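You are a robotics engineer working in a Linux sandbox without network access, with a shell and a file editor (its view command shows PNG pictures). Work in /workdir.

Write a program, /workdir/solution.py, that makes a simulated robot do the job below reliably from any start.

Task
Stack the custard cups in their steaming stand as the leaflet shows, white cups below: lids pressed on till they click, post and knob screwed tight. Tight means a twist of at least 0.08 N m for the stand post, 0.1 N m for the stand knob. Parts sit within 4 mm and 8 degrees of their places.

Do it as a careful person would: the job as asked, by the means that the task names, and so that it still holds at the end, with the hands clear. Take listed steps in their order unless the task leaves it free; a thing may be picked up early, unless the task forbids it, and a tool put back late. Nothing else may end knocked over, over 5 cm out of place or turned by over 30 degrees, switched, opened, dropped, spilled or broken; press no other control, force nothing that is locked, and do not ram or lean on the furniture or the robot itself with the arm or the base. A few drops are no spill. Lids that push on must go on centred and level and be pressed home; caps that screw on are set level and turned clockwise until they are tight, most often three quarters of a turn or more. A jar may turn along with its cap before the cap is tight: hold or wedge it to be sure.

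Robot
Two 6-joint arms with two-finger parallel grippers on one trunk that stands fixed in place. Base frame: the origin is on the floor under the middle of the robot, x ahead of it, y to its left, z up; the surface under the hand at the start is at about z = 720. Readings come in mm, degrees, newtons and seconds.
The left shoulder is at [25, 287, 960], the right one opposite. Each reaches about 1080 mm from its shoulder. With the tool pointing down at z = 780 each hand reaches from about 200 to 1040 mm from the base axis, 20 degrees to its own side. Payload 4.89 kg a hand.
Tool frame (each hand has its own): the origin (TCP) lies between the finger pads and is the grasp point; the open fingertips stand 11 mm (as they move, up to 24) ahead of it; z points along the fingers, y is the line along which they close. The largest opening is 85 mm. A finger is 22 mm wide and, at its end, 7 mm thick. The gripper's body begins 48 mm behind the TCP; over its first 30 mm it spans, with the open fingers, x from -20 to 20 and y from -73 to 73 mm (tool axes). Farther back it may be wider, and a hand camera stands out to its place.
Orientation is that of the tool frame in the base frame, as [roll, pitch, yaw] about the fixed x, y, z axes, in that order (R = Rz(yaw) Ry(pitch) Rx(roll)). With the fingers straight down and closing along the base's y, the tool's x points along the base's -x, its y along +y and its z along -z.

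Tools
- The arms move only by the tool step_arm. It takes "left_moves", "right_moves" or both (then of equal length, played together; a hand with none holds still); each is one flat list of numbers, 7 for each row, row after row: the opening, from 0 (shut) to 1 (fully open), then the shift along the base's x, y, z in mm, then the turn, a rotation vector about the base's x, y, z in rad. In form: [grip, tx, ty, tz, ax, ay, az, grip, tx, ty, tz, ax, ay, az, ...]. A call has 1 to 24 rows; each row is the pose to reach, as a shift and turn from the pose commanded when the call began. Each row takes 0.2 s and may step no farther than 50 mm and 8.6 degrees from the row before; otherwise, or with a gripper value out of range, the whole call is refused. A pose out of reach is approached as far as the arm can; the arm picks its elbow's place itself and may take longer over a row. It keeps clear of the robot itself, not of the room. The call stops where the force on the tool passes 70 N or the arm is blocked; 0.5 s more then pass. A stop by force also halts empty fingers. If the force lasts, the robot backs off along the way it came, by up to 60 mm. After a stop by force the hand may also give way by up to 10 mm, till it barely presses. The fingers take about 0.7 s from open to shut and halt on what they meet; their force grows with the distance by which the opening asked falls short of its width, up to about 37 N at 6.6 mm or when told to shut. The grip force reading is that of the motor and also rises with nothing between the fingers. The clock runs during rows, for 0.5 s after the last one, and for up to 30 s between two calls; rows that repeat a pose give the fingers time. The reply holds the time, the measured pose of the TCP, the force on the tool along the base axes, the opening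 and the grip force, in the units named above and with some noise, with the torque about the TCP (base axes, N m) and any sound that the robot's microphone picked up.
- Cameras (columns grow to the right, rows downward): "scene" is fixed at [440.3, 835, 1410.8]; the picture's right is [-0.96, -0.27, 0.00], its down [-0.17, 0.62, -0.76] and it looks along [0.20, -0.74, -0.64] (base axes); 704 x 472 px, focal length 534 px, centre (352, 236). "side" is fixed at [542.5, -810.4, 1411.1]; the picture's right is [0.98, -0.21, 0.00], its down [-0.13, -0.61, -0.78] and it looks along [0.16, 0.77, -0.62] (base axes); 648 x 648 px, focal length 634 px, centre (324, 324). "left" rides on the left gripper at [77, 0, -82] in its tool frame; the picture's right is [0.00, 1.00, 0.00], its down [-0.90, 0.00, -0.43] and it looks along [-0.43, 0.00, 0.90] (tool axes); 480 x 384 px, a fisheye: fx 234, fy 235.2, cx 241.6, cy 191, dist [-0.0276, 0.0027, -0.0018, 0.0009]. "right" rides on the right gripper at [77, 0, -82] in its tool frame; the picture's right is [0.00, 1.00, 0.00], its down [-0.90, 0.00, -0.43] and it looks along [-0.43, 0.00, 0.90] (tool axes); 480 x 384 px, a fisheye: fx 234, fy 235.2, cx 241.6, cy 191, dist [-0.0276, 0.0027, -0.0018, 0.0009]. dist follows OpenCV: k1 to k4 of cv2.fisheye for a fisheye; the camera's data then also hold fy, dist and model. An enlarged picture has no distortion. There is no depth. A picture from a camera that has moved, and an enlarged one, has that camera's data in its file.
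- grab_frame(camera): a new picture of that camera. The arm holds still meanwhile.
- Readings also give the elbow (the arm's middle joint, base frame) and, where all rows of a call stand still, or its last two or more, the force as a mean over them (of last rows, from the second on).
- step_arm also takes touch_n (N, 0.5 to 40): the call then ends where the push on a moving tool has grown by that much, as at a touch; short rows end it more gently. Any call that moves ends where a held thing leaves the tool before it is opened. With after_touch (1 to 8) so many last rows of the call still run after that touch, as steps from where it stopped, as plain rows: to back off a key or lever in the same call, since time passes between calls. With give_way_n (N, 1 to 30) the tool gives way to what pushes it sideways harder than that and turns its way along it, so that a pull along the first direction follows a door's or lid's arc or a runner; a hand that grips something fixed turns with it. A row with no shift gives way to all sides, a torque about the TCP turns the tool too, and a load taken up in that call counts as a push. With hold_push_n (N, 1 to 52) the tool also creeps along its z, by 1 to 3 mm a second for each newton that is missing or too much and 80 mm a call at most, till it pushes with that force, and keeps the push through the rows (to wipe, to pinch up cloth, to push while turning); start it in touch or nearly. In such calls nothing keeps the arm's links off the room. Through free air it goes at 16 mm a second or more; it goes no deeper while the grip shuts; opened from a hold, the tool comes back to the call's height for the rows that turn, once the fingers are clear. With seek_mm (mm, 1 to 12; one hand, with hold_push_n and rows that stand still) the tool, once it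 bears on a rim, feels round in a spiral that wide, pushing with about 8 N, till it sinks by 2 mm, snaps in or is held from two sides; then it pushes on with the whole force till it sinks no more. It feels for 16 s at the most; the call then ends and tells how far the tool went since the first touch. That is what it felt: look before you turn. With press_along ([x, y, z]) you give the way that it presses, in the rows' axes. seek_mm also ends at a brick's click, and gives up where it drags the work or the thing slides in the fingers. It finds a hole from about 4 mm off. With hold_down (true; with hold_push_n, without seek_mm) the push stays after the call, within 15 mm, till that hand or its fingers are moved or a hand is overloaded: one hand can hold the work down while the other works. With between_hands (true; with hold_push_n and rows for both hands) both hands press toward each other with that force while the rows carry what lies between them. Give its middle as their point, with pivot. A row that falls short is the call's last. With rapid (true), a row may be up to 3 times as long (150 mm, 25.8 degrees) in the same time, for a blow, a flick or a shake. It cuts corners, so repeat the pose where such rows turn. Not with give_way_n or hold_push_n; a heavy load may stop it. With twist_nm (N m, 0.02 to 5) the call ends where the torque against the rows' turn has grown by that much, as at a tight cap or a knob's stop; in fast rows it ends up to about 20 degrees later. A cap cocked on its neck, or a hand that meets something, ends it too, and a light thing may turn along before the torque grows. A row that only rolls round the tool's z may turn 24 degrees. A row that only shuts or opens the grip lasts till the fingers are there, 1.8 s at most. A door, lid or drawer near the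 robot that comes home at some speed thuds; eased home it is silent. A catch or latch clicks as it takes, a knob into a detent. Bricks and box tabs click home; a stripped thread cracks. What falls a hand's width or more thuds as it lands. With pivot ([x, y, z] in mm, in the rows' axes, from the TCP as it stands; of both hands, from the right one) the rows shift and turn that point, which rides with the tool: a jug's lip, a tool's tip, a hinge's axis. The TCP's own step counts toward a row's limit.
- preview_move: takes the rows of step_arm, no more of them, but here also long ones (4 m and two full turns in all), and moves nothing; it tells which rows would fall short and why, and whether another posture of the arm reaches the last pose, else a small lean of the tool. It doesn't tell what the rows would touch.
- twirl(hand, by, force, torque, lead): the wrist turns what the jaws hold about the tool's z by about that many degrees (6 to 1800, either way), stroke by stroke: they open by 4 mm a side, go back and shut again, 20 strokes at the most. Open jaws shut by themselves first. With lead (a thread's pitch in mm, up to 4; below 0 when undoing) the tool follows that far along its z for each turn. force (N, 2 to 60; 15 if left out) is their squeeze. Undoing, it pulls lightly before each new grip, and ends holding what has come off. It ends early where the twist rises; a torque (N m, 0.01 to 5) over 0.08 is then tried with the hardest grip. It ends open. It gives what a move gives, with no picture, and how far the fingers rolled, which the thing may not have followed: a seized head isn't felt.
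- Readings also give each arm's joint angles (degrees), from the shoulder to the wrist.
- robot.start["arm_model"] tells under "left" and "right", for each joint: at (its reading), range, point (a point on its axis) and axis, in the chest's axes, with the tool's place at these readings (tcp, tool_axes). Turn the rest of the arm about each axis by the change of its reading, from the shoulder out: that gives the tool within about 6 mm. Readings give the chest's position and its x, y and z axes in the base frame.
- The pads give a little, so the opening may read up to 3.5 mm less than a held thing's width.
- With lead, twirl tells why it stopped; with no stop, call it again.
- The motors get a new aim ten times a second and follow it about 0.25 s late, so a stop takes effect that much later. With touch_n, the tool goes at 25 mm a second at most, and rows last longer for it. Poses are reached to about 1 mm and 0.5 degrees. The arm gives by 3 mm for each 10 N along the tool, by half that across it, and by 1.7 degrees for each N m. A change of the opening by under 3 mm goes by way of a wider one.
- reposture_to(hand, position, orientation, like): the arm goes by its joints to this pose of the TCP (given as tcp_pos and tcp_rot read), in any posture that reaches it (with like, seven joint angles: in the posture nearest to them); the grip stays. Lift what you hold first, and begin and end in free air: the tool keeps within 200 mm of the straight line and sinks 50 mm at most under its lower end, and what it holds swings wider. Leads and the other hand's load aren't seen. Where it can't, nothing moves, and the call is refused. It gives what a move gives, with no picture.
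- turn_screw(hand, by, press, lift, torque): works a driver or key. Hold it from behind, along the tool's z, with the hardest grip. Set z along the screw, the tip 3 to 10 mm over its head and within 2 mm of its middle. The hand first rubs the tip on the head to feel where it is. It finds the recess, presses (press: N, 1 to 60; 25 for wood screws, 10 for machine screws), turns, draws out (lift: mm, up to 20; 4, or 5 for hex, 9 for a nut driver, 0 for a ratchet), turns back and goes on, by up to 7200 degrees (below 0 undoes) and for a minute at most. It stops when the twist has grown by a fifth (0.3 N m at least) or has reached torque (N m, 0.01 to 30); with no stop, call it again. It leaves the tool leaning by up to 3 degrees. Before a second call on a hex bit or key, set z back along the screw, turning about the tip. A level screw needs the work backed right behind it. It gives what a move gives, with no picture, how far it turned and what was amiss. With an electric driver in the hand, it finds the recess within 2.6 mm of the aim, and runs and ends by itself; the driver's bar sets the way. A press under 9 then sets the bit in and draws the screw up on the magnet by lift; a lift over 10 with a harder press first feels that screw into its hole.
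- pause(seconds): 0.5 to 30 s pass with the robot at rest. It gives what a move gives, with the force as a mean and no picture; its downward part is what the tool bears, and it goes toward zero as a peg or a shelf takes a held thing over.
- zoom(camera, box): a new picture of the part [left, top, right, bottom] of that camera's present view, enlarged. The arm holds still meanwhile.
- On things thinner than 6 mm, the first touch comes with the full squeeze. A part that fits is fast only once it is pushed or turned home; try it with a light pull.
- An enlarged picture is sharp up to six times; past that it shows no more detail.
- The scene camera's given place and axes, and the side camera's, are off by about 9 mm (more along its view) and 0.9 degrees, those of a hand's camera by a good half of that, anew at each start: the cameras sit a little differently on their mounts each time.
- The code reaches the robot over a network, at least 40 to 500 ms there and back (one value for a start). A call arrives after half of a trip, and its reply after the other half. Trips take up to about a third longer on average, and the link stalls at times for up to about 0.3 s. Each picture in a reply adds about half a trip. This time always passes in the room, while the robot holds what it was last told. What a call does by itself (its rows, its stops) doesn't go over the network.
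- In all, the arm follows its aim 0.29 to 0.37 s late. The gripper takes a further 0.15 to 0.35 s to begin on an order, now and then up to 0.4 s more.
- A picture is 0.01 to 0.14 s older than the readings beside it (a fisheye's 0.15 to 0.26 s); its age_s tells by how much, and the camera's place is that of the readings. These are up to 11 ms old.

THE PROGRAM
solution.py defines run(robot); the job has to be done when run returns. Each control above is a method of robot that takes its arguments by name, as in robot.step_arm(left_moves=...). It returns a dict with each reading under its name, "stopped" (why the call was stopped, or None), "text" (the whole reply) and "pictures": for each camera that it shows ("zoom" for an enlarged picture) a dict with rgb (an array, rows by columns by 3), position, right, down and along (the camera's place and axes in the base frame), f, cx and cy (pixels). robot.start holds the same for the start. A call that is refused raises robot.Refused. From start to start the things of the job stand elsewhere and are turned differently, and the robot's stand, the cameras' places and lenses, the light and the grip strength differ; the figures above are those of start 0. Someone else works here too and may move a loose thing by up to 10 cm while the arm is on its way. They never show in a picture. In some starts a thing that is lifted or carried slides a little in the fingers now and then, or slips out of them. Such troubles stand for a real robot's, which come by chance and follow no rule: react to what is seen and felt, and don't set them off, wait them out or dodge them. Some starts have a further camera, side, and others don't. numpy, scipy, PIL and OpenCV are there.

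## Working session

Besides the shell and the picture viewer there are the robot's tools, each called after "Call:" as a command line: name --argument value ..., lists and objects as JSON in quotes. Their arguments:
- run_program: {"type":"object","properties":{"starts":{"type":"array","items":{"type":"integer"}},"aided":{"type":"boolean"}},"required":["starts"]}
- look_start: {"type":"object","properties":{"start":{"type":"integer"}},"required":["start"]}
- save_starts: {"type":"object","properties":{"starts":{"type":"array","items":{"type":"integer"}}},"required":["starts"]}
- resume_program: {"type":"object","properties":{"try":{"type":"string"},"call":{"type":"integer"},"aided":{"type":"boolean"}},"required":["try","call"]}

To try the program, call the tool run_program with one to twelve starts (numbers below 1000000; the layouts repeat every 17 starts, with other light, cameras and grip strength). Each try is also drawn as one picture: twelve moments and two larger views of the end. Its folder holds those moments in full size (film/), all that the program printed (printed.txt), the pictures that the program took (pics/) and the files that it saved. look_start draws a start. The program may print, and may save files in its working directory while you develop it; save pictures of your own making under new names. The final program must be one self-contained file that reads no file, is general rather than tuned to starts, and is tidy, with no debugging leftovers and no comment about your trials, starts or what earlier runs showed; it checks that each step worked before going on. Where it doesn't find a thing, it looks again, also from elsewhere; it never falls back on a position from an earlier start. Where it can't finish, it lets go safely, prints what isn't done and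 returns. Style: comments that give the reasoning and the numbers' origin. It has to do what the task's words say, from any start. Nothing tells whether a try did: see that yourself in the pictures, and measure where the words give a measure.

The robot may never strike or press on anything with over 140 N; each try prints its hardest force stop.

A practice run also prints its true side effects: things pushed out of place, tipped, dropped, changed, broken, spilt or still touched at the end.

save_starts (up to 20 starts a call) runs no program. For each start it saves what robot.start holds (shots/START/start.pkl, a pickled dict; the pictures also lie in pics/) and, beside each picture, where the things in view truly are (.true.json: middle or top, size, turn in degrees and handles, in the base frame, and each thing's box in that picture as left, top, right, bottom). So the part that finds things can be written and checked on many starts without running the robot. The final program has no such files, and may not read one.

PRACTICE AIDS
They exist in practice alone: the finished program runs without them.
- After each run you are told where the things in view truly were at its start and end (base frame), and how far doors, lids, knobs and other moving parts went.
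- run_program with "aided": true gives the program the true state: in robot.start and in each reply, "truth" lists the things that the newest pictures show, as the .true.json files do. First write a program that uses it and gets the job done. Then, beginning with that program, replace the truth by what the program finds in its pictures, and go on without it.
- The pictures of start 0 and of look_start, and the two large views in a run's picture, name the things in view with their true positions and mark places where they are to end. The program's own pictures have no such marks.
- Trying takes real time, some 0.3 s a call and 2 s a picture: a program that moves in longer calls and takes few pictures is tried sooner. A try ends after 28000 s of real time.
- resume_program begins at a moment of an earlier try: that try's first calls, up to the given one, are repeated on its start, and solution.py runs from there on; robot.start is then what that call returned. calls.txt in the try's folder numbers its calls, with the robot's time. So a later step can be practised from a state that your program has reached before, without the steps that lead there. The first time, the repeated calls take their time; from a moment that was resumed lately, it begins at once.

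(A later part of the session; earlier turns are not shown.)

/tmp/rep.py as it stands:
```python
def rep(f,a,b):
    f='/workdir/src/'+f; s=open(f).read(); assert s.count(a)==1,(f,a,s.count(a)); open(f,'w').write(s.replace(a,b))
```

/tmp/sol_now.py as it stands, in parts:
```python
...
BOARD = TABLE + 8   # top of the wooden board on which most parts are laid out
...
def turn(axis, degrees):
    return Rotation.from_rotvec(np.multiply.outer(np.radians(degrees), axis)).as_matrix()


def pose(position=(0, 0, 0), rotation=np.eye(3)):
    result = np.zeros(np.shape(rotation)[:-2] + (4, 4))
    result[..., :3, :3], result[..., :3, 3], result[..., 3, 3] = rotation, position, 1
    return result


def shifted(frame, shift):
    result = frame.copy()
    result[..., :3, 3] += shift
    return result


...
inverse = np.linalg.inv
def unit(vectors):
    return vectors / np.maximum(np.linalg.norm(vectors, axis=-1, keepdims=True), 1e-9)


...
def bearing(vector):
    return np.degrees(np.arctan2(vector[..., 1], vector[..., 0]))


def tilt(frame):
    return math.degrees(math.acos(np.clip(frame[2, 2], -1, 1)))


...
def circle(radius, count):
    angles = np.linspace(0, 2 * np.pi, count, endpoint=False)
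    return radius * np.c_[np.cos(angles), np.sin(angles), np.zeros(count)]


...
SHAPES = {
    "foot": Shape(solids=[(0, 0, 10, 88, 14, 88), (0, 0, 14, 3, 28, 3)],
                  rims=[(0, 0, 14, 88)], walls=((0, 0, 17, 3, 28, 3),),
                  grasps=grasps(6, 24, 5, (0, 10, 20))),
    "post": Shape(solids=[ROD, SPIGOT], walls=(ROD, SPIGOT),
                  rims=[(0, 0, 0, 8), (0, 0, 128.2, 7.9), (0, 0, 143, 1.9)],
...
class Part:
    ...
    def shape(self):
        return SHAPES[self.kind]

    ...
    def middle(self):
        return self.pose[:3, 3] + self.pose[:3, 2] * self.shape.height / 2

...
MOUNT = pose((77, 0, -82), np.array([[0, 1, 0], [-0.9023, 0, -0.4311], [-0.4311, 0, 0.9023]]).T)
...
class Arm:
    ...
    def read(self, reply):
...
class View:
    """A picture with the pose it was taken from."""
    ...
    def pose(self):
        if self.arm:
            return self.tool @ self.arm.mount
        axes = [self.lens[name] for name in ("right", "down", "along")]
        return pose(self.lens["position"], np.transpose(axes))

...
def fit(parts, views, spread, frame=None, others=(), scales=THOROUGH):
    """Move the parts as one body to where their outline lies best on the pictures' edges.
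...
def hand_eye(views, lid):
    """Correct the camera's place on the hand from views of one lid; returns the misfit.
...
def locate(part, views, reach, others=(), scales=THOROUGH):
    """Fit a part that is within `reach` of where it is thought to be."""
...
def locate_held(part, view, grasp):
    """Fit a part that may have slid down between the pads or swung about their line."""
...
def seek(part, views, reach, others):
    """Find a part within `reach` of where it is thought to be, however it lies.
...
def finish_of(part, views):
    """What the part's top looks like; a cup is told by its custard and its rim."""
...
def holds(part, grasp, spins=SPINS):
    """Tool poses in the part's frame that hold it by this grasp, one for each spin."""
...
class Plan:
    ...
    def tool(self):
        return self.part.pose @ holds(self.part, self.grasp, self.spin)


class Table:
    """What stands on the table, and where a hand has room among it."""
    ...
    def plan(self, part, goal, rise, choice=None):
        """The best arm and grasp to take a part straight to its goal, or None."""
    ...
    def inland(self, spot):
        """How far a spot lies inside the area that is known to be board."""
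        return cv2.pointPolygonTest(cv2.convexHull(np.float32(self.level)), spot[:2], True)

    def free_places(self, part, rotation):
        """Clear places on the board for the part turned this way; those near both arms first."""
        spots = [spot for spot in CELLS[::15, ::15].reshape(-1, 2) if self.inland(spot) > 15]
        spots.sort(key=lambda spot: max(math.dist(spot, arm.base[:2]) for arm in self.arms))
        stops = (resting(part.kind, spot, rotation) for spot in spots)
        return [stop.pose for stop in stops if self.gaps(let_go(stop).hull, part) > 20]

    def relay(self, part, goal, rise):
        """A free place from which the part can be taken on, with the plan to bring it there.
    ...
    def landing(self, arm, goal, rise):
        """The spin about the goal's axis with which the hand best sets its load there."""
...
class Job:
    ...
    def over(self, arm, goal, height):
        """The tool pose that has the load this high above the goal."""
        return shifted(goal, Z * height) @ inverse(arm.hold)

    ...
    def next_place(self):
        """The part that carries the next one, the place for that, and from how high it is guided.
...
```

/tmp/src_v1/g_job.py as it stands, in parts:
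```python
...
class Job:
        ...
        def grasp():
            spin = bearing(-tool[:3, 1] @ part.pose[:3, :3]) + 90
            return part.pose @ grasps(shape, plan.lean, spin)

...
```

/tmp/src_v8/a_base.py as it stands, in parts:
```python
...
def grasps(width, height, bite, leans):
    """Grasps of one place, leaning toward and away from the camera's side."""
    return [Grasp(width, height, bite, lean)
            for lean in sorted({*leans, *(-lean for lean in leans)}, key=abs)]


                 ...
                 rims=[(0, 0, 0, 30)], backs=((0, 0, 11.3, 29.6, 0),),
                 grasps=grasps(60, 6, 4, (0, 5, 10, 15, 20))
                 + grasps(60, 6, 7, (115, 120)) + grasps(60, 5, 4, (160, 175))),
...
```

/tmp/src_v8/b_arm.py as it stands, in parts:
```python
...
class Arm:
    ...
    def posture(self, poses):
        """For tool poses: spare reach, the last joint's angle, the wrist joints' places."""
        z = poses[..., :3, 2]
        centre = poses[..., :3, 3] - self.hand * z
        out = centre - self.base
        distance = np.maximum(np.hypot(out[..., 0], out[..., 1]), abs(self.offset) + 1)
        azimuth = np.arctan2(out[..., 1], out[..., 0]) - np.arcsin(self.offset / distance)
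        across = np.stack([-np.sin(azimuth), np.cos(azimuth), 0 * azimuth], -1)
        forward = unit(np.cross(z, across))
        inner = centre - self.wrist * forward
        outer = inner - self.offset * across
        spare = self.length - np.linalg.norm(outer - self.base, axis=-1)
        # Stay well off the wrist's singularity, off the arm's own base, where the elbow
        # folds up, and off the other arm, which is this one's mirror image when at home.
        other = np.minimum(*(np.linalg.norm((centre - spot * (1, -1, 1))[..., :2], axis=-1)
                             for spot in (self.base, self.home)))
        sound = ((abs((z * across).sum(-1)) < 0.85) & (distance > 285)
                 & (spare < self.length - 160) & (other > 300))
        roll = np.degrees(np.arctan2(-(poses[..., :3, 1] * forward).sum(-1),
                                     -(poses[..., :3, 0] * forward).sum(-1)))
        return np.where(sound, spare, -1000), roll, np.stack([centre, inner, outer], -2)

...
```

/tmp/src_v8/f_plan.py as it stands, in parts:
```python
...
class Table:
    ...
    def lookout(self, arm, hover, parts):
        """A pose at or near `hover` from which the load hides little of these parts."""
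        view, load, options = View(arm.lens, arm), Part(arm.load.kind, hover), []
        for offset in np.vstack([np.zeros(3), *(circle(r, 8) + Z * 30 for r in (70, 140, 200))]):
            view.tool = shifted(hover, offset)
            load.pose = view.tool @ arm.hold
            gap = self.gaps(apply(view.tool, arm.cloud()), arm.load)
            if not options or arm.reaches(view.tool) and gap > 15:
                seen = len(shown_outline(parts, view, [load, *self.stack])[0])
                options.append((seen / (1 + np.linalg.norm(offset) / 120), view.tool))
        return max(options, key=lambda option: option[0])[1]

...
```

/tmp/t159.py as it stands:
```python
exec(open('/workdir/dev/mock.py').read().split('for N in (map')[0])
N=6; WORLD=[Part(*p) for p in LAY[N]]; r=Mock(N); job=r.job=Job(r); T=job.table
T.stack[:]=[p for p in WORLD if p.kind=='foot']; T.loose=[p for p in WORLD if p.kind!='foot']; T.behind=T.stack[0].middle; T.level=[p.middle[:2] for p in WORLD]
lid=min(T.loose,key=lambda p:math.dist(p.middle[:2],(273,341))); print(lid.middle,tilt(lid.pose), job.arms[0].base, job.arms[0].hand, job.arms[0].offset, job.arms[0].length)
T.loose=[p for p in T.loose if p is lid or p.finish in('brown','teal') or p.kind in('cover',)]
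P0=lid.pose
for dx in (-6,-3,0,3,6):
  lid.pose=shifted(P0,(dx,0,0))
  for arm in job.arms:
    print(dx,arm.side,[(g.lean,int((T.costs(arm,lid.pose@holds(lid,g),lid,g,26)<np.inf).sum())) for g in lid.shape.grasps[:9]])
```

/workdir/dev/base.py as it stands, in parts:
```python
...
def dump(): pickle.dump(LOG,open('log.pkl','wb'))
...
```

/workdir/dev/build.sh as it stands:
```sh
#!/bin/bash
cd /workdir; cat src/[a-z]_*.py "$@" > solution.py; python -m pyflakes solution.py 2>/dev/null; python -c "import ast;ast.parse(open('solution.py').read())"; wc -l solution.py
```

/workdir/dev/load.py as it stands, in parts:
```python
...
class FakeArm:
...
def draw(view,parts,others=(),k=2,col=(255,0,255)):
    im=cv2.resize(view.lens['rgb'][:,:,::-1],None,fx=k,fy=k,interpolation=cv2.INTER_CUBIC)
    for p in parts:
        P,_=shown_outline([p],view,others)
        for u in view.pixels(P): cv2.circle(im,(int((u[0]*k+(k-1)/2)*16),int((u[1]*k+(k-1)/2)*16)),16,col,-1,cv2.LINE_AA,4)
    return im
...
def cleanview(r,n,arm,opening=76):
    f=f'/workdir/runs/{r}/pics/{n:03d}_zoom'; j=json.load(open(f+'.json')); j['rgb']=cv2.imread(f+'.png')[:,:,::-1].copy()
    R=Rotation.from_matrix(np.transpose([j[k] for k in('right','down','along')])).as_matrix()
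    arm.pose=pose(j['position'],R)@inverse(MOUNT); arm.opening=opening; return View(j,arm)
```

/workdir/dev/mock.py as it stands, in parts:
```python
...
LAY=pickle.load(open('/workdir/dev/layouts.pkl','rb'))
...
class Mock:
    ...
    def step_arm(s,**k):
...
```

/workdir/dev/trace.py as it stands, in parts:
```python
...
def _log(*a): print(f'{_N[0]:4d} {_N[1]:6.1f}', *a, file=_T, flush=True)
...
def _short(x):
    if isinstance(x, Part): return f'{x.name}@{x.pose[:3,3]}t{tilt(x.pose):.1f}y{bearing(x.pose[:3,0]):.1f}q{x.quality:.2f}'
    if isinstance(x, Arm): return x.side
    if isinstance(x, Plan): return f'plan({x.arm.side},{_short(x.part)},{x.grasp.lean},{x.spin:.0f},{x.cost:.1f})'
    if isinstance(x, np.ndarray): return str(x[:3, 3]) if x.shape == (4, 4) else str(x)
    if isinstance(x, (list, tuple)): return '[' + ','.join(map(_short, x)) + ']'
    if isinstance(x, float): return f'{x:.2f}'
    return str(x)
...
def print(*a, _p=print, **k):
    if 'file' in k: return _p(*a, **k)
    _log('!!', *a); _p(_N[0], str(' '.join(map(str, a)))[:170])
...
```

View /tmp/a.png

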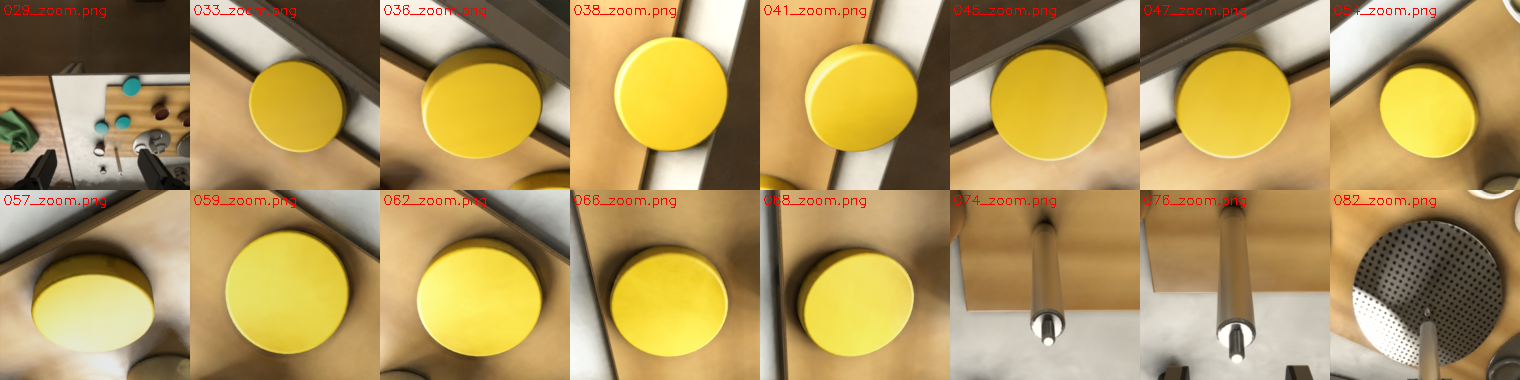

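```bash
cd /workdir && cat > /tmp/t150.py <<'E'
exec(open('/workdir/dev/load.py').read())
r='027_start150'; a=FakeArm('l')
vs=[cleanview(r,n,a,85) for n in (54,57,59,62,66,68)]; lid=Part('lid',pose((606,71,728))); print(hand_eye(vs,lid),lid.pose[:3,3],(a.mount-MOUNT)[:3,3])
stack=[Part('foot',pose((828,90,728))),Part('post',pose((828,90,744.1))),Part('tier',pose((828,90,744.1),turn(Z,180)))]+[Part('cup',pose((*p,748.1))) for p in((855,134),(774,90),(855,44))]+[Part('lid',pose((*p,782.1))) for p in((855,134),(855,44))]
goal=pose((774,90,782.1)); ims=[]
def show(p): return f'{p.pose[:3,3]} mid {p.middle} tilt {tilt(p.pose):.1f} toward {bearing(p.pose[:3,2]):.0f} q {p.quality:.2f}'
for n in (239,324,333,309,311):
    v=cleanview(r,n,a); p=Part('lid',goal); locate(p,[v],5,stack); print(n,show(p)); q=Part('lid',goal); fit([q],[v],(5,5,5,0,0,0),None,stack); print('   level',show(q)); ims.append(cv2.resize(draw(v,[p],stack),(500,500)))
for n in (243,245,304,306,328,330):
    v=cleanview(r,n,a,85); p=seek(Part('lid',goal),[v],60,stack); print(n,show(p), finish_of(p,[v]))
    if n==243: ims.append(cv2.resize(draw(v,[p],stack),(500,500)))
p=Part('lid',goal); locate(p,[cleanview(r,n,a) for n in (239,243,304,306,309,311)],5,stack); print('all',show(p))
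cv2.imwrite('/tmp/a.png',np.vstack([np.hstack(ims[:3]),np.hstack(ims[3:])]))
E
python /tmp/t150.py
```

```text
0.15603395071007065 [607.04  71.48 729.64] [ 0.16 -2.99  0.13]
239 [774.76  90.87 787.05] mid [774.22  91.31 792.2 ] tilt 7.7 toward 141 q 0.42
   level [774.16  91.35 787.53] mid [774.16  91.35 792.73] tilt 0.0 toward 0 q 0.37
324 [774.73  91.4  787.33] mid [774.17  91.75 792.49] tilt 7.3 toward 149 q 0.43
   level [774.09  91.89 787.94] mid [774.09  91.89 793.14] tilt 0.0 toward 0 q 0.37
333 [774.47  91.43 786.99] mid [773.89  91.78 792.15] tilt 7.4 toward 149 q 0.43
   level [778.88  89.39 783.02] mid [778.88  89.39 788.22] tilt 0.0 toward 0 q 0.35
309 [774.84  90.75 786.63] mid [774.31  91.28 791.78] tilt 8.3 toward 135 q 0.43
   level [774.13  91.15 787.12] mid [774.13  91.15 792.32] tilt 0.0 toward 0 q 0.38
311 [774.91  90.79 786.75] mid [774.4   91.32 791.89] tilt 8.2 toward 134 q 0.44
   level [778.36  88.55 784.93] mid [778.36  88.55 790.13] tilt 0.0 toward 0 q 0.33
243 [774.27  90.75 787.1 ] mid [773.89  91.47 792.23] tilt 9.0 toward 118 q 0.30 yellow
245 [775.03  91.61 787.46] mid [773.78  91.07 792.48] tilt 15.2 toward -157 q 0.30 yellow
304 [774.28  90.52 786.85] mid [774.01  91.39 791.97] tilt 10.0 toward 107 q 0.25 yellow
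306 [773.9   91.08 788.08] mid [774.12  91.57 793.26] tilt 5.9 toward 66 q 0.40 yellow
328 [774.1   91.14 787.8 ] mid [773.87  91.98 792.92] tilt 9.6 toward 105 q 0.31 yellow
330 [774.73  90.93 786.25] mid [774.13  91.45 791.38] tilt 8.9 toward 139 q 0.30 yellow
all [774.7   90.82 786.96] mid [774.18  91.26 792.11] tilt 7.5 toward 139 q 0.42
```

View /tmp/a.png

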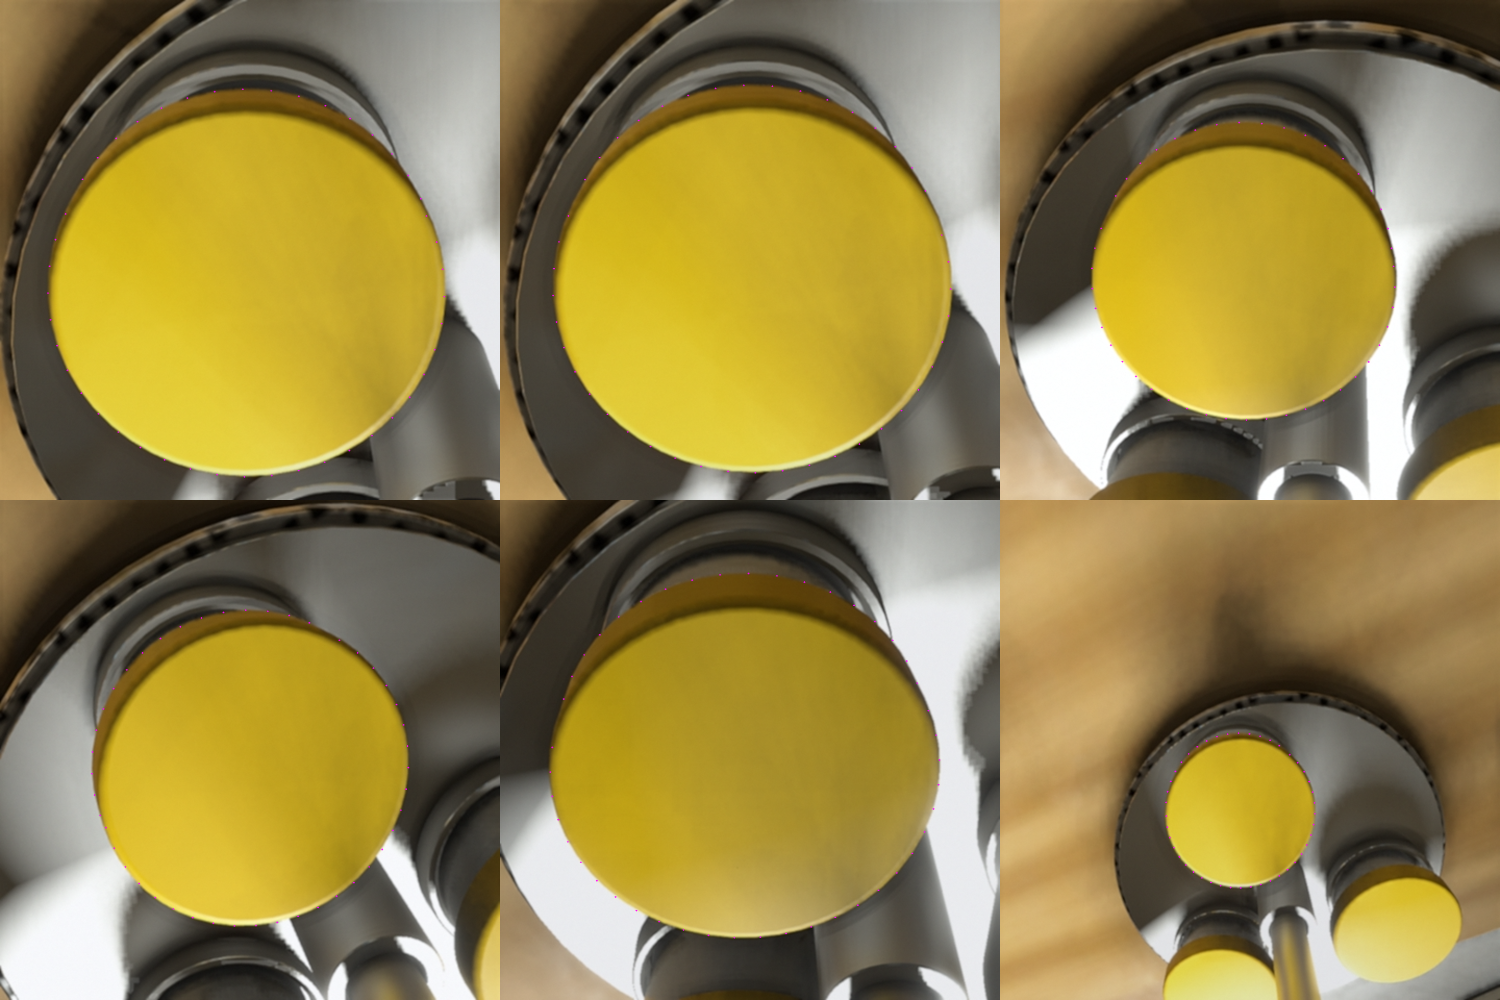

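```bash
cd /workdir && cat > /tmp/t150b.py <<'E'
exec(open('/tmp/t150.py').read().split('for n in (239')[0])
g=SHAPES['lid'].grasps
for n,lean in ((232,0),(317,0),(341,0)):
    v=cleanview(r,n,a,59)
    best=None
    for gi in g[:5]:
      p=Part('lid',pose()); h=holds(Part('lid',pose((0,0,728))),gi,0); p.pose=v.tool@inverse(h)
      locate_held(p,v,gi); hold=inverse(v.tool)@p.pose; print(n,gi.lean,show(p),hold[:3,3])
      if gi.lean==0: ims.append(cv2.resize(draw(v,[p],[],k=1),(500,500)))
for n in (231,316,340):
    v=cleanview(r,n,a,59); c=Part('cup',pose((774,90,748.1))); L=Part('lid',v.tool@inverse(holds(Part('lid',pose((0,0,728))),g[0],0)))
    fit([c],[v],(3,3,0,0,0,0),None,[s for s in stack if s is not stack[4]]+[L]); print(n,show(c)); ims.append(cv2.resize(draw(v,[c],[L],k=1),(500,500)))
cv2.imwrite('/tmp/a.png',np.vstack([np.hstack(ims[:3]),np.hstack(ims[3:])]))
E
python /tmp/t150b.py
```

```text
0.15603395071007065 [607.04  71.48 729.64] [ 0.16 -2.99  0.13]
232 0 [777.04  88.68 827.71] mid [776.92  88.54 832.91] tilt 2.0 toward -131 q 0.38 [-1.81  0.5  17.99]
232 5 [777.08  88.64 827.65] mid [776.95  88.5  832.85] tilt 2.1 toward -132 q 0.38 [-1.87  0.5  18.05]
232 -5 [777.25  88.53 827.4 ] mid [777.1   88.42 832.6 ] tilt 2.0 toward -143 q 0.38 [-2.06  0.53 18.31]
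232 10 [777.02  88.73 827.78] mid [776.91  88.59 832.97] tilt 1.9 toward -129 q 0.37 [-1.77  0.53 17.93]
232 -10 [777.41  88.48 827.28] mid [777.07  88.18 832.46] tilt 5.0 toward -139 q 0.40 [-2.22  0.6  18.43]
317 0 [773.88  92.76 825.56] mid [773.93  92.71 830.76] tilt 0.8 toward -46 q 0.45 [-0.56  0.08 19.7 ]
317 5 [773.92  92.75 825.49] mid [773.97  92.7  830.69] tilt 0.8 toward -48 q 0.45 [-0.6   0.1  19.77]
317 -5 [773.94  92.71 825.44] mid [773.98  92.67 830.64] tilt 0.7 toward -43 q 0.45 [-0.64  0.09 19.82]
317 10 [773.94  92.72 825.47] mid [774.    92.68 830.67] tilt 0.8 toward -37 q 0.45 [-0.64  0.1  19.79]
317 -10 [773.97  92.69 825.39] mid [774.    92.64 830.59] tilt 0.6 toward -55 q 0.45 [-0.68  0.09 19.87]
341 0 [773.59  92.44 825.2 ] mid [773.48  92.4  830.4 ] tilt 1.3 toward -161 q 0.46 [ 2.29  0.11 23.11]
341 5 [773.38  92.48 825.34] mid [773.28  92.44 830.54] tilt 1.1 toward -160 q 0.46 [ 2.45  0.11 22.9 ]
341 -5 [768.52  91.69 827.46] mid [768.43  91.39 832.65] tilt 3.5 toward -106 q 0.30 [ 6.04 -1.58 19.29]
341 10 [773.54  92.42 825.21] mid [773.43  92.38 830.41] tilt 1.3 toward -163 q 0.46 [ 2.33  0.08 23.08]
341 -10 [773.31  92.53 825.38] mid [773.22  92.5  830.58] tilt 1.1 toward -161 q 0.46 [ 2.51  0.15 22.84]
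231 [773.23  92.23 748.1 ] mid [773.23  92.23 768.6 ] tilt 0.0 toward 0 q 0.22
316 [777.4   90.69 748.1 ] mid [777.4   90.69 768.6 ] tilt 0.0 toward 0 q 0.23
340 [775.66  89.79 748.1 ] mid [775.66  89.79 768.6 ] tilt 0.0 toward 0 q 0.29
```

View /tmp/a.png

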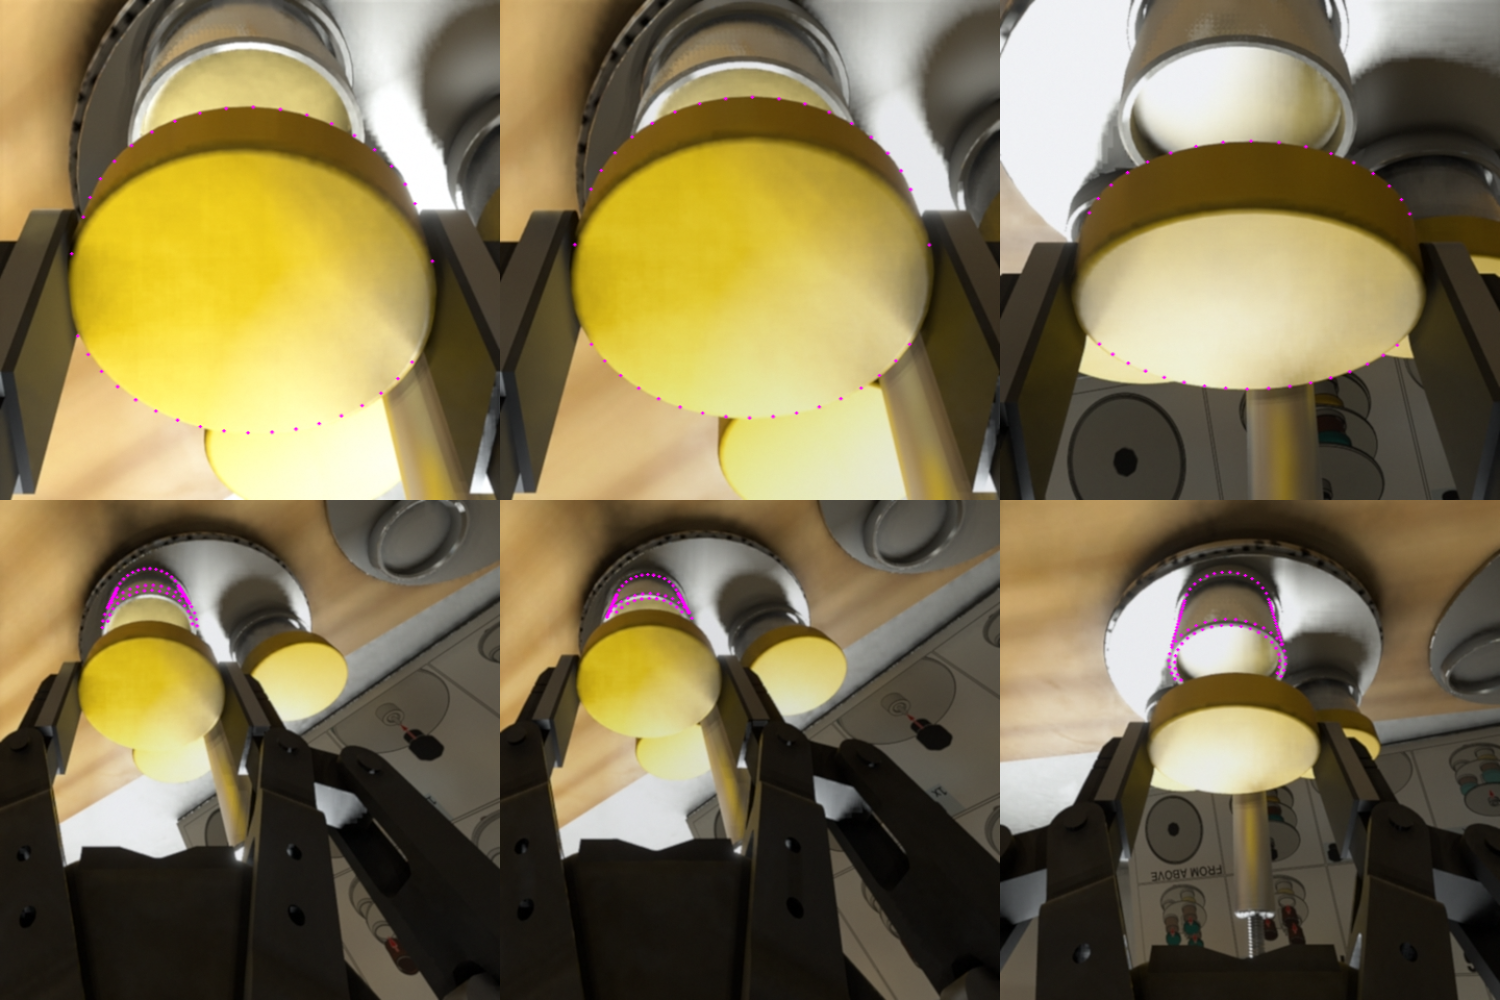

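```bash
cd /workdir && cat > /tmp/t159b.py <<'E'
exec(open('/workdir/dev/load.py').read())
r='027_start159'; a=FakeArm('l')
def show(p): return f'{p.pose[:3,3]} mid {p.middle} tilt {tilt(p.pose):.1f} toward {bearing(p.pose[:3,2]):.0f} q {p.quality:.2f}'
for n in (32,34,38,41,45,48,50,53,56,59,65,68,70): v=cleanview(r,n,a); print(n,v.tool[:3,3],round(tilt(v.tool)),round(bearing(v.tool[:3,1])),end='; ')
print()
out=[]
for n in (233,243,245,247):
    v=cleanview(r,n,a,85); p=seek(Part('lid',pose((273,341,728))),[v],60 if n<245 else 20,[Part('foot',pose((528,190,728)))]); print(n,show(p)); out.append(p.pose)
pickle.dump(out,open('/tmp/p159.pkl','wb'))
E
python /tmp/t159b.py; cat > /tmp/t159c.py <<'E'
exec(open('/tmp/t159.py').read().split('P0=lid')[0])
T.stack+= [Part('post',pose((528,190,744.1))),Part('tier',pose((528,190,744.1),turn(Z,180)))]+[Part('cup',pose((*p,748.1))) for p in((554,237),(555,144),(476,189))]+[Part('lid',pose((*p,782.1))) for p in((554,237),(555,144))]
goal=job.next_place()[1]
def d(p): return p and (p.arm.side,p.grasp.lean,int(p.spin),round(p.cost,1))
for P in pickle.load(open('/tmp/p159.pkl','rb'))+[pose((273,341,z),turn(ax,t)) for z in (728,724) for ax in (X,Y) for t in (-8,0,8)]:
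    lid.pose=P; pl=T.plan(lid,goal,33); print(P[:3,3],round(tilt(P)),round(bearing(P[:3,2])),d(pl),pl or d(T.relay(lid,goal,33)[1]) if not pl else '')
E
python /tmp/t159c.py
```

```text
32 [ 499.5  -270.97 1058.69] 170 90; 34 [ 499.1   -11.56 1059.19] 170 90; 38 [ 498.73  248.38 1059.94] 170 90; 41 [ 498.68  508.02 1059.4 ] 170 90; 45 [397.63 -74.64 938.1 ] 180 24; 48 [277.82 -76.32 837.97] 155 23; 50 [ 324.86 -120.18  843.96] 165 88; 53 [ 296.74 -119.12  807.56] 180 89; 56 [ 296.62 -119.32  808.08] 180 -41; 59 [236.97 -66.84 867.57] 180 -41; 65 [159.67 135.61 938.11] 179 159; 68 [244.46  51.05 837.11] 155 159; 70 [261.84  94.09 807.79] 180 -136; 
233 [270.11 335.52 736.92] mid [268.9  335.99 741.96] tilt 14.5 toward 159 q 0.43
243 [285.44 349.71 735.27] mid [284.79 349.21 740.4 ] tilt 9.1 toward -142 q 0.43
245 [291.38 348.39 737.14] mid [291.23 348.4  742.33] tilt 1.7 toward 177 q 0.42
247 [292.46 349.13 737.13] mid [292.19 349.13 742.32] tilt 3.0 toward -179 q 0.43
[273. 341. 734.] 8.537736462515939e-07 [ 59.8 420.1 959.8] 241.99999999999997 -133.99273999999997 817.0379087427946
[270.11 335.52 736.92] 14 159 None None
[285.44 349.71 735.27] 9 -142 ('left', -20, 10, np.float64(5.2)) 
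[291.38 348.39 737.14] 2 177 ('left', 15, 120, np.float64(4.7)) 
[292.46 349.13 737.13] 3 -179 ('left', 15, 130, np.float64(4.7)) 
[273. 341. 728.] 8 90 ('left', 20, 130, np.float64(5.3)) 
[273. 341. 728.] 0 0 ('left', 15, 130, np.float64(4.9)) 
[273. 341. 728.] 8 -90 ('right', 15, 120, np.float64(4.7)) 
[273. 341. 728.] 8 180 None None
[273. 341. 728.] 0 0 ('left', 15, 130, np.float64(4.9)) 
[273. 341. 728.] 8 0 ('right', 15, 110, np.float64(4.2)) 
[273. 341. 724.] 8 90 ('left', 20, 130, np.float64(5.3)) 
[273. 341. 724.] 0 0 ('right', 20, 120, np.float64(5.0)) 
[273. 341. 724.] 8 -90 ('right', 15, 120, np.float64(4.7)) 
[273. 341. 724.] 8 180 None None
[273. 341. 724.] 0 0 ('right', 20, 120, np.float64(5.0)) 
[273. 341. 724.] 8 0 ('right', 15, 110, np.float64(4.2)) 
```

```bash
cd /workdir && python - <<'E'
exec(open('/tmp/rep.py').read())
rep('a_base.py','grasps(60, 6, 4, (0, 5, 10, 15, 20))','grasps(60, 6, 4, (0, 5, 10, 15, 20, 30))')
rep('b_arm.py','(other > 300))','(other > 330))')
rep('f_plan.py','''        view, load, options = View(arm.lens, arm), Part(arm.load.kind, hover), []
''','''        view, load, options = View(arm.lens, arm), Part(arm.load.kind, hover), []
        # The detour that is worth seeing twice as much.  It is longer for the cup under a lid,
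        # because on a short arc the inner and the outer edge of its rim look alike.
        detour = 400 if load.kind == "lid" else 120
''')
rep('f_plan.py','np.linalg.norm(offset) / 120), view.tool','np.linalg.norm(offset) / detour), view.tool')
E
python /tmp/t159c.py; (python dev/mock.py 0 1 2 3 4 5 6 7 8 > /tmp/m1 & python dev/mock.py 9 10 11 12 13 14 15 16 > /tmp/m2; wait; cat /tmp/m1 /tmp/m2)
```

```text
[273. 341. 734.] 8.537736462515939e-07 [ 59.8 420.1 959.8] 241.99999999999997 -133.99273999999997 817.0379087427946
[270.11 335.52 736.92] 14 159 ('left', -30, 350, np.float64(6.4)) 
[285.44 349.71 735.27] 9 -142 ('left', -20, 10, np.float64(5.2)) 
[291.38 348.39 737.14] 2 177 ('left', 15, 120, np.float64(4.7)) 
[292.46 349.13 737.13] 3 -179 ('left', 15, 130, np.float64(4.7)) 
[273. 341. 728.] 8 90 ('left', 20, 130, np.float64(5.3)) 
[273. 341. 728.] 0 0 ('left', 15, 130, np.float64(4.9)) 
[273. 341. 728.] 8 -90 ('left', -15, 20, np.float64(5.2)) 
[273. 341. 728.] 8 180 ('left', -30, 20, np.float64(6.7)) 
[273. 341. 728.] 0 0 ('left', 15, 130, np.float64(4.9)) 
[273. 341. 728.] 8 0 ('left', 10, 110, np.float64(4.4)) 
[273. 341. 724.] 8 90 ('left', 20, 130, np.float64(5.3)) 
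[273. 341. 724.] 0 0 ('left', 15, 140, np.float64(5.1)) 
[273. 341. 724.] 8 -90 ('left', -15, 20, np.float64(5.2)) 
[273. 341. 724.] 8 180 ('left', -30, 20, np.float64(6.7)) 
[273. 341. 724.] 0 0 ('left', 15, 140, np.float64(5.1)) 
[273. 341. 724.] 8 0 ('left', 10, 110, np.float64(4.4)) 
0 stack 18 t 860 calls 391 high 87 cpu 15 po:r10/2 ti:l35/7 cu:l-5/1 cu:r10/3 cu:r10/2 li:l0/1 li:l0/2 li:r0/2 ti:l0/0 cu:l0/1 cu:r10/3 cu:r0/2 li:l0/1 li:l5/1 li:r0/0 co:l0/2 kn:r90/3 kn:l45/9 []
1 stack 18 t 787 calls 362 high 62 cpu 13 po:r20/4 ti:r35/7 cu:l-5/1 cu:l-5/1 cu:l10/2 li:l0/0 li:l0/1 li:l0/2 ti:l0/0 cu:l0/0 cu:l0/0 cu:l5/1 li:l0/0 li:l0/0 li:r10/2 co:l0/2 kn:r20/4 []
2 stack 18 t 848 calls 388 high 163 cpu 13 fo:l10/2 po:r10/3 ti:l35/7 cu:l-5/2 cu:r10/5 cu:l10/2 li:l0/1 li:l5/2 li:r0/2 ti:r15/3 cu:l0/1 cu:l5/2 cu:r45/15 li:l0/1 li:l15/3 li:r5/1 co:l0/2 kn:r10/4 []
3 stack 18 t 817 calls 373 high 75 cpu 14 po:r20/4 ti:l35/7 cu:l-5/3 cu:r30/8 cu:l10/2 li:l0/1 li:l5/3 li:l10/2 ti:l15/4 cu:l0/1 cu:r30/8 cu:r10/3 li:l0/1 li:l10/2 li:r10/2 co:l0/2 kn:r30/10 []
4 stack 18 t 794 calls 371 high 31 cpu 13 fo:l10/2 po:r30/6 ti:l35/7 cu:l-5/3 cu:l5/8 cu:l10/2 li:l0/1 li:l5/3 li:l0/2 ti:l0/0 cu:l5/2 cu:l10/2 cu:r30/6 li:l5/1 li:l10/2 li:r20/5 co:l0/2 kn:l10/2 []
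5 stack 18 t 775 calls 360 high 62 cpu 13 po:r30/6 ti:r35/7 cu:l-5/2 cu:l-5/5 cu:l10/2 li:l0/1 li:l5/2 li:l0/2 ti:l0/0 cu:l0/0 cu:r45/10 cu:r20/4 li:l0/1 li:l5/2 li:l0/0 co:l0/2 kn:l10/3 []
6 stack 18 t 756 calls 354 high 62 cpu 16 po:l0/0 ti:l-35/7 cu:l-5/1 cu:l-5/1 cu:l10/2 li:l0/1 li:l0/1 li:l-15/5 ti:l0/0 cu:l0/0 cu:l0/0 cu:l0/0 li:l0/1 li:r0/1 li:l0/1 co:l0/2 kn:r0/0 []
7 stack 18 t 792 calls 371 high 62 cpu 12 fo:l10/2 po:r40/9 ti:l35/7 cu:l10/3 cu:l5/9 cu:l10/2 li:l0/2 li:l5/4 li:l0/2 ti:l30/7 cu:l5/2 cu:r45/16 cu:r30/6 li:l5/2 li:l10/3 li:l15/3 co:l10/4 kn:r45/9 []
9 stack 18 t 783 calls 367 high 62 cpu 11 fo:l0/1 po:r40/11 ti:l35/7 cu:l-5/3 cu:l-5/5 cu:l10/2 li:l0/0 li:l5/2 li:l10/2 ti:l30/6 cu:l0/1 cu:l5/2 cu:r30/7 li:l0/1 li:l5/2 li:l0/1 co:l0/2 kn:l20/4 []
10 stack 18 t 823 calls 380 high 77 cpu 11 fo:l0/1 po:r40/9 ti:l35/7 cu:l10/3 cu:l-5/5 cu:l10/2 li:l0/1 li:l5/2 li:l0/2 ti:l0/0 cu:l0/1 cu:l5/2 cu:r30/6 li:l5/1 li:l5/2 li:r30/7 co:l0/2 kn:r60/10 []
12 stack 18 t 781 calls 359 high 76 cpu 11 po:r40/8 ti:l35/7 cu:l-5/1 cu:l-5/3 cu:l10/2 li:l0/0 li:l0/2 li:l10/3 ti:l15/3 cu:l0/0 cu:l5/1 cu:l10/3 li:l0/0 li:l5/1 li:r20/5 co:l0/2 kn:r45/10 []
13 stack 18 t 836 calls 379 high 66 cpu 14 po:r10/2 ti:l35/7 cu:l-5/1 cu:r-5/3 cu:r10/2 li:l0/1 li:r5/2 li:r0/2 ti:l0/0 cu:l0/1 cu:r5/2 cu:r0/1 li:l0/1 li:l5/1 li:r0/1 co:l0/2 kn:r10/2 []
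14 stack 18 t 848 calls 386 high 79 cpu 16 po:r10/2 ti:l35/7 cu:l-5/1 cu:l-5/3 cu:r10/2 li:l0/1 li:l0/2 li:l10/3 ti:l0/0 cu:l0/1 cu:l0/0 cu:r0/1 li:l5/2 li:l15/3 li:r0/1 co:l0/2 kn:r110/6 kn:l45/9 []
16 stack 18 t 812 calls 371 high 66 cpu 14 po:r20/4 ti:r35/7 cu:l-5/1 cu:l-5/1 cu:r10/2 li:l0/0 li:l0/0 li:l0/2 ti:l0/0 cu:l0/0 cu:l0/0 cu:r5/2 li:l0/0 li:l0/2 li:r5/1 co:l0/2 kn:l0/0 []
```

```bash
cd /workdir && ls -d runs/*start146 runs/*start129 runs/*start112 2>/dev/null; python - <<'E'
import json,glob
M={}
for mode,ss in (('drop',(145,142,144)),('flip',(151,152,154,158))):
    for s in ss: M[tuple(json.load(open(sorted(glob.glob(f'/workdir/runs/0*_start{s}/pics/000_left.json'))[-1]))['position'])]=mode
open('/workdir/dev/probe_mix.py','w').write('''

# ---- dev probe: drop cups against the stand, or drop lids upside down
_MODES = %r
_MODE = [None]; _travel0 = Job.travel; _DONE = set()
def _drop(self, arm):
    _log('INJECT', _short(arm.load))
    for g in (arm.grasp.width + 14, arm.grip):
        r = self.robot.step_arm(**{arm.side + '_moves': [g / 85, 0, 0, 0, 0, 0, 0] * 4})
    r['stopped'] = 'left the tool'; arm.read(r)
def _travel(self, arm, goal, opening=None, **options):
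    key = _MODE[0] and arm.load and arm.load.kind in (('cup', 'lid') if _MODE[0] == 'drop' else ('lid',)) and len(self.stack)
    n = int(abs(self.robot.start['left_tcp_pos'][0] * 10))
    if key and key not in _DONE:
        _DONE.add(key); foot = self.stack[0]; out = unit((arm.load.middle - foot.middle) * (1, 1, 0))
        if _MODE[0] == 'drop':
            r, h = ((96, 70), (104, 110), (92, 40), (100, 90))[(n + key) %% 4]
            _travel0(self, arm, shifted(arm.aim, (*(foot.middle + out * r - arm.load.middle)[:2], BOARD + h - arm.load.bottom)))
            _drop(self, arm)
        for rot in turn(circle(1, 8), np.array(122)):
            for stop in [s for s in self.table.free_places(arm.load, rot) if self.table.inland(s[:3, 3]) > 60][::3]:
                stop = shifted(stop, Z * 55)
                try: _travel0(self, arm, self.over(arm, stop @ self.table.landing(arm, stop, 40), 0))
                except Setback as e:
                    if arm.load: continue
                    raise
                _drop(self, arm)
        _log('NO INJECT')
    return _travel0(self, arm, goal, opening, **options)
Job.travel = _travel
_plan0 = Table.plan
def _plan(self, part, goal, rise, choice=None):
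    if _MODE[0] == 'flip' and part.kind == 'lid' and not choice and len(self.stack) not in _DONE:
        return _plan0(self, part, goal, rise, [g for g in part.shape.grasps if g.lean == _SIGN * 30]) or _plan0(self, part, goal, rise)
    return _plan0(self, part, goal, rise, choice)
_SIGN = -1
Table.plan = _plan
_take0 = Job.take
Job.take = lambda self, candidates, goal, rise: _take0(self, candidates[-1:] if len(self.stack) in _DONE else candidates, goal, rise)
_undone0 = Job.undone
Job.undone = lambda self: _undone0(self) if len(self.stack) < {'drop': 7, 'flip': 9, None: 99}[_MODE[0]] else []
_run1 = run
def run(robot):
    _MODE[0] = next((m for p, m in _MODES.items() if math.dist(p, robot.start['pictures']['left']['position']) < 1.5), None)
    _run1(robot)
    if _MODE[0] == 'drop': raise RuntimeError('end of probe build; not the real program')
'''%M); print(M)
E
cat > /tmp/tflip.py <<'E'
exec(open('/workdir/dev/mock.py').read().split('for N in (map')[0])
for N in (16,1,5):
  WORLD=[Part(*p) for p in LAY[N]]; r=Mock(N); job=r.job=Job(r); T=job.table
  T.stack[:]=[p for p in WORLD if p.kind=='foot']; T.loose=[p for p in WORLD if p.finish in('brown','teal','yellow') or p.kind=='cover']; T.behind=T.stack[0].middle; T.level=[p.middle[:2] for p in WORLD if p.bottom>BOARD-3]
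  lid=[p for p in T.loose if p.finish=='yellow'][0]; arm=job.arms[0]
  for g in [g for g in lid.shape.grasps if abs(g.lean)==30]:
    arm.load,arm.grasp,arm.hold=lid,g,inverse(holds(lid,g,0)); ok=0
    for rot in turn(circle(1,8),np.array(122)):
        for stop in [s for s in T.free_places(lid,rot) if T.inland(s[:3,3])>60][::3]:
            with suppress(Setback): T.landing(arm,shifted(stop,Z*55),40); ok+=1
    print(N,g.lean,ok)
E
python /tmp/tflip.py
```

```text
runs/017_start112
runs/018_start112
runs/019_start129
runs/020_start129
runs/020_start146
{(576.3, 320.0, 1095.8): 'drop', (450.8, 365.1, 1081.9): 'drop', (453.5, 178.4, 1141.3): 'drop', (519.6, 327.2, 1105.2): 'flip', (645.7, 349.7, 1060.5): 'flip', (582.6, 270.0, 1142.2): 'flip', (563.5, 345.8, 1069.7): 'flip'}
16 -30 0
16 30 0
1 -30 0
1 30 0
5 -30 0
5 30 0
```

```bash
cd /workdir && sed -i 's/np.array(122)/np.array(114)/; s/Z\*55/Z*45/; s/Z \* 55/Z * 45/' /tmp/tflip.py dev/probe_mix.py && python /tmp/tflip.py && dev/build.sh dev/trace.py dev/probe_mix.py
```

```text
16 -30 0
16 30 38
1 -30 0
1 30 7
5 -30 0
5 30 6
2024 solution.py
```

```bash
cd /workdir && sed -i 's/^_SIGN = -1/_SIGN = 1/' dev/probe_mix.py && dev/build.sh dev/trace.py dev/probe_mix.py
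```

```text
2024 solution.py
```

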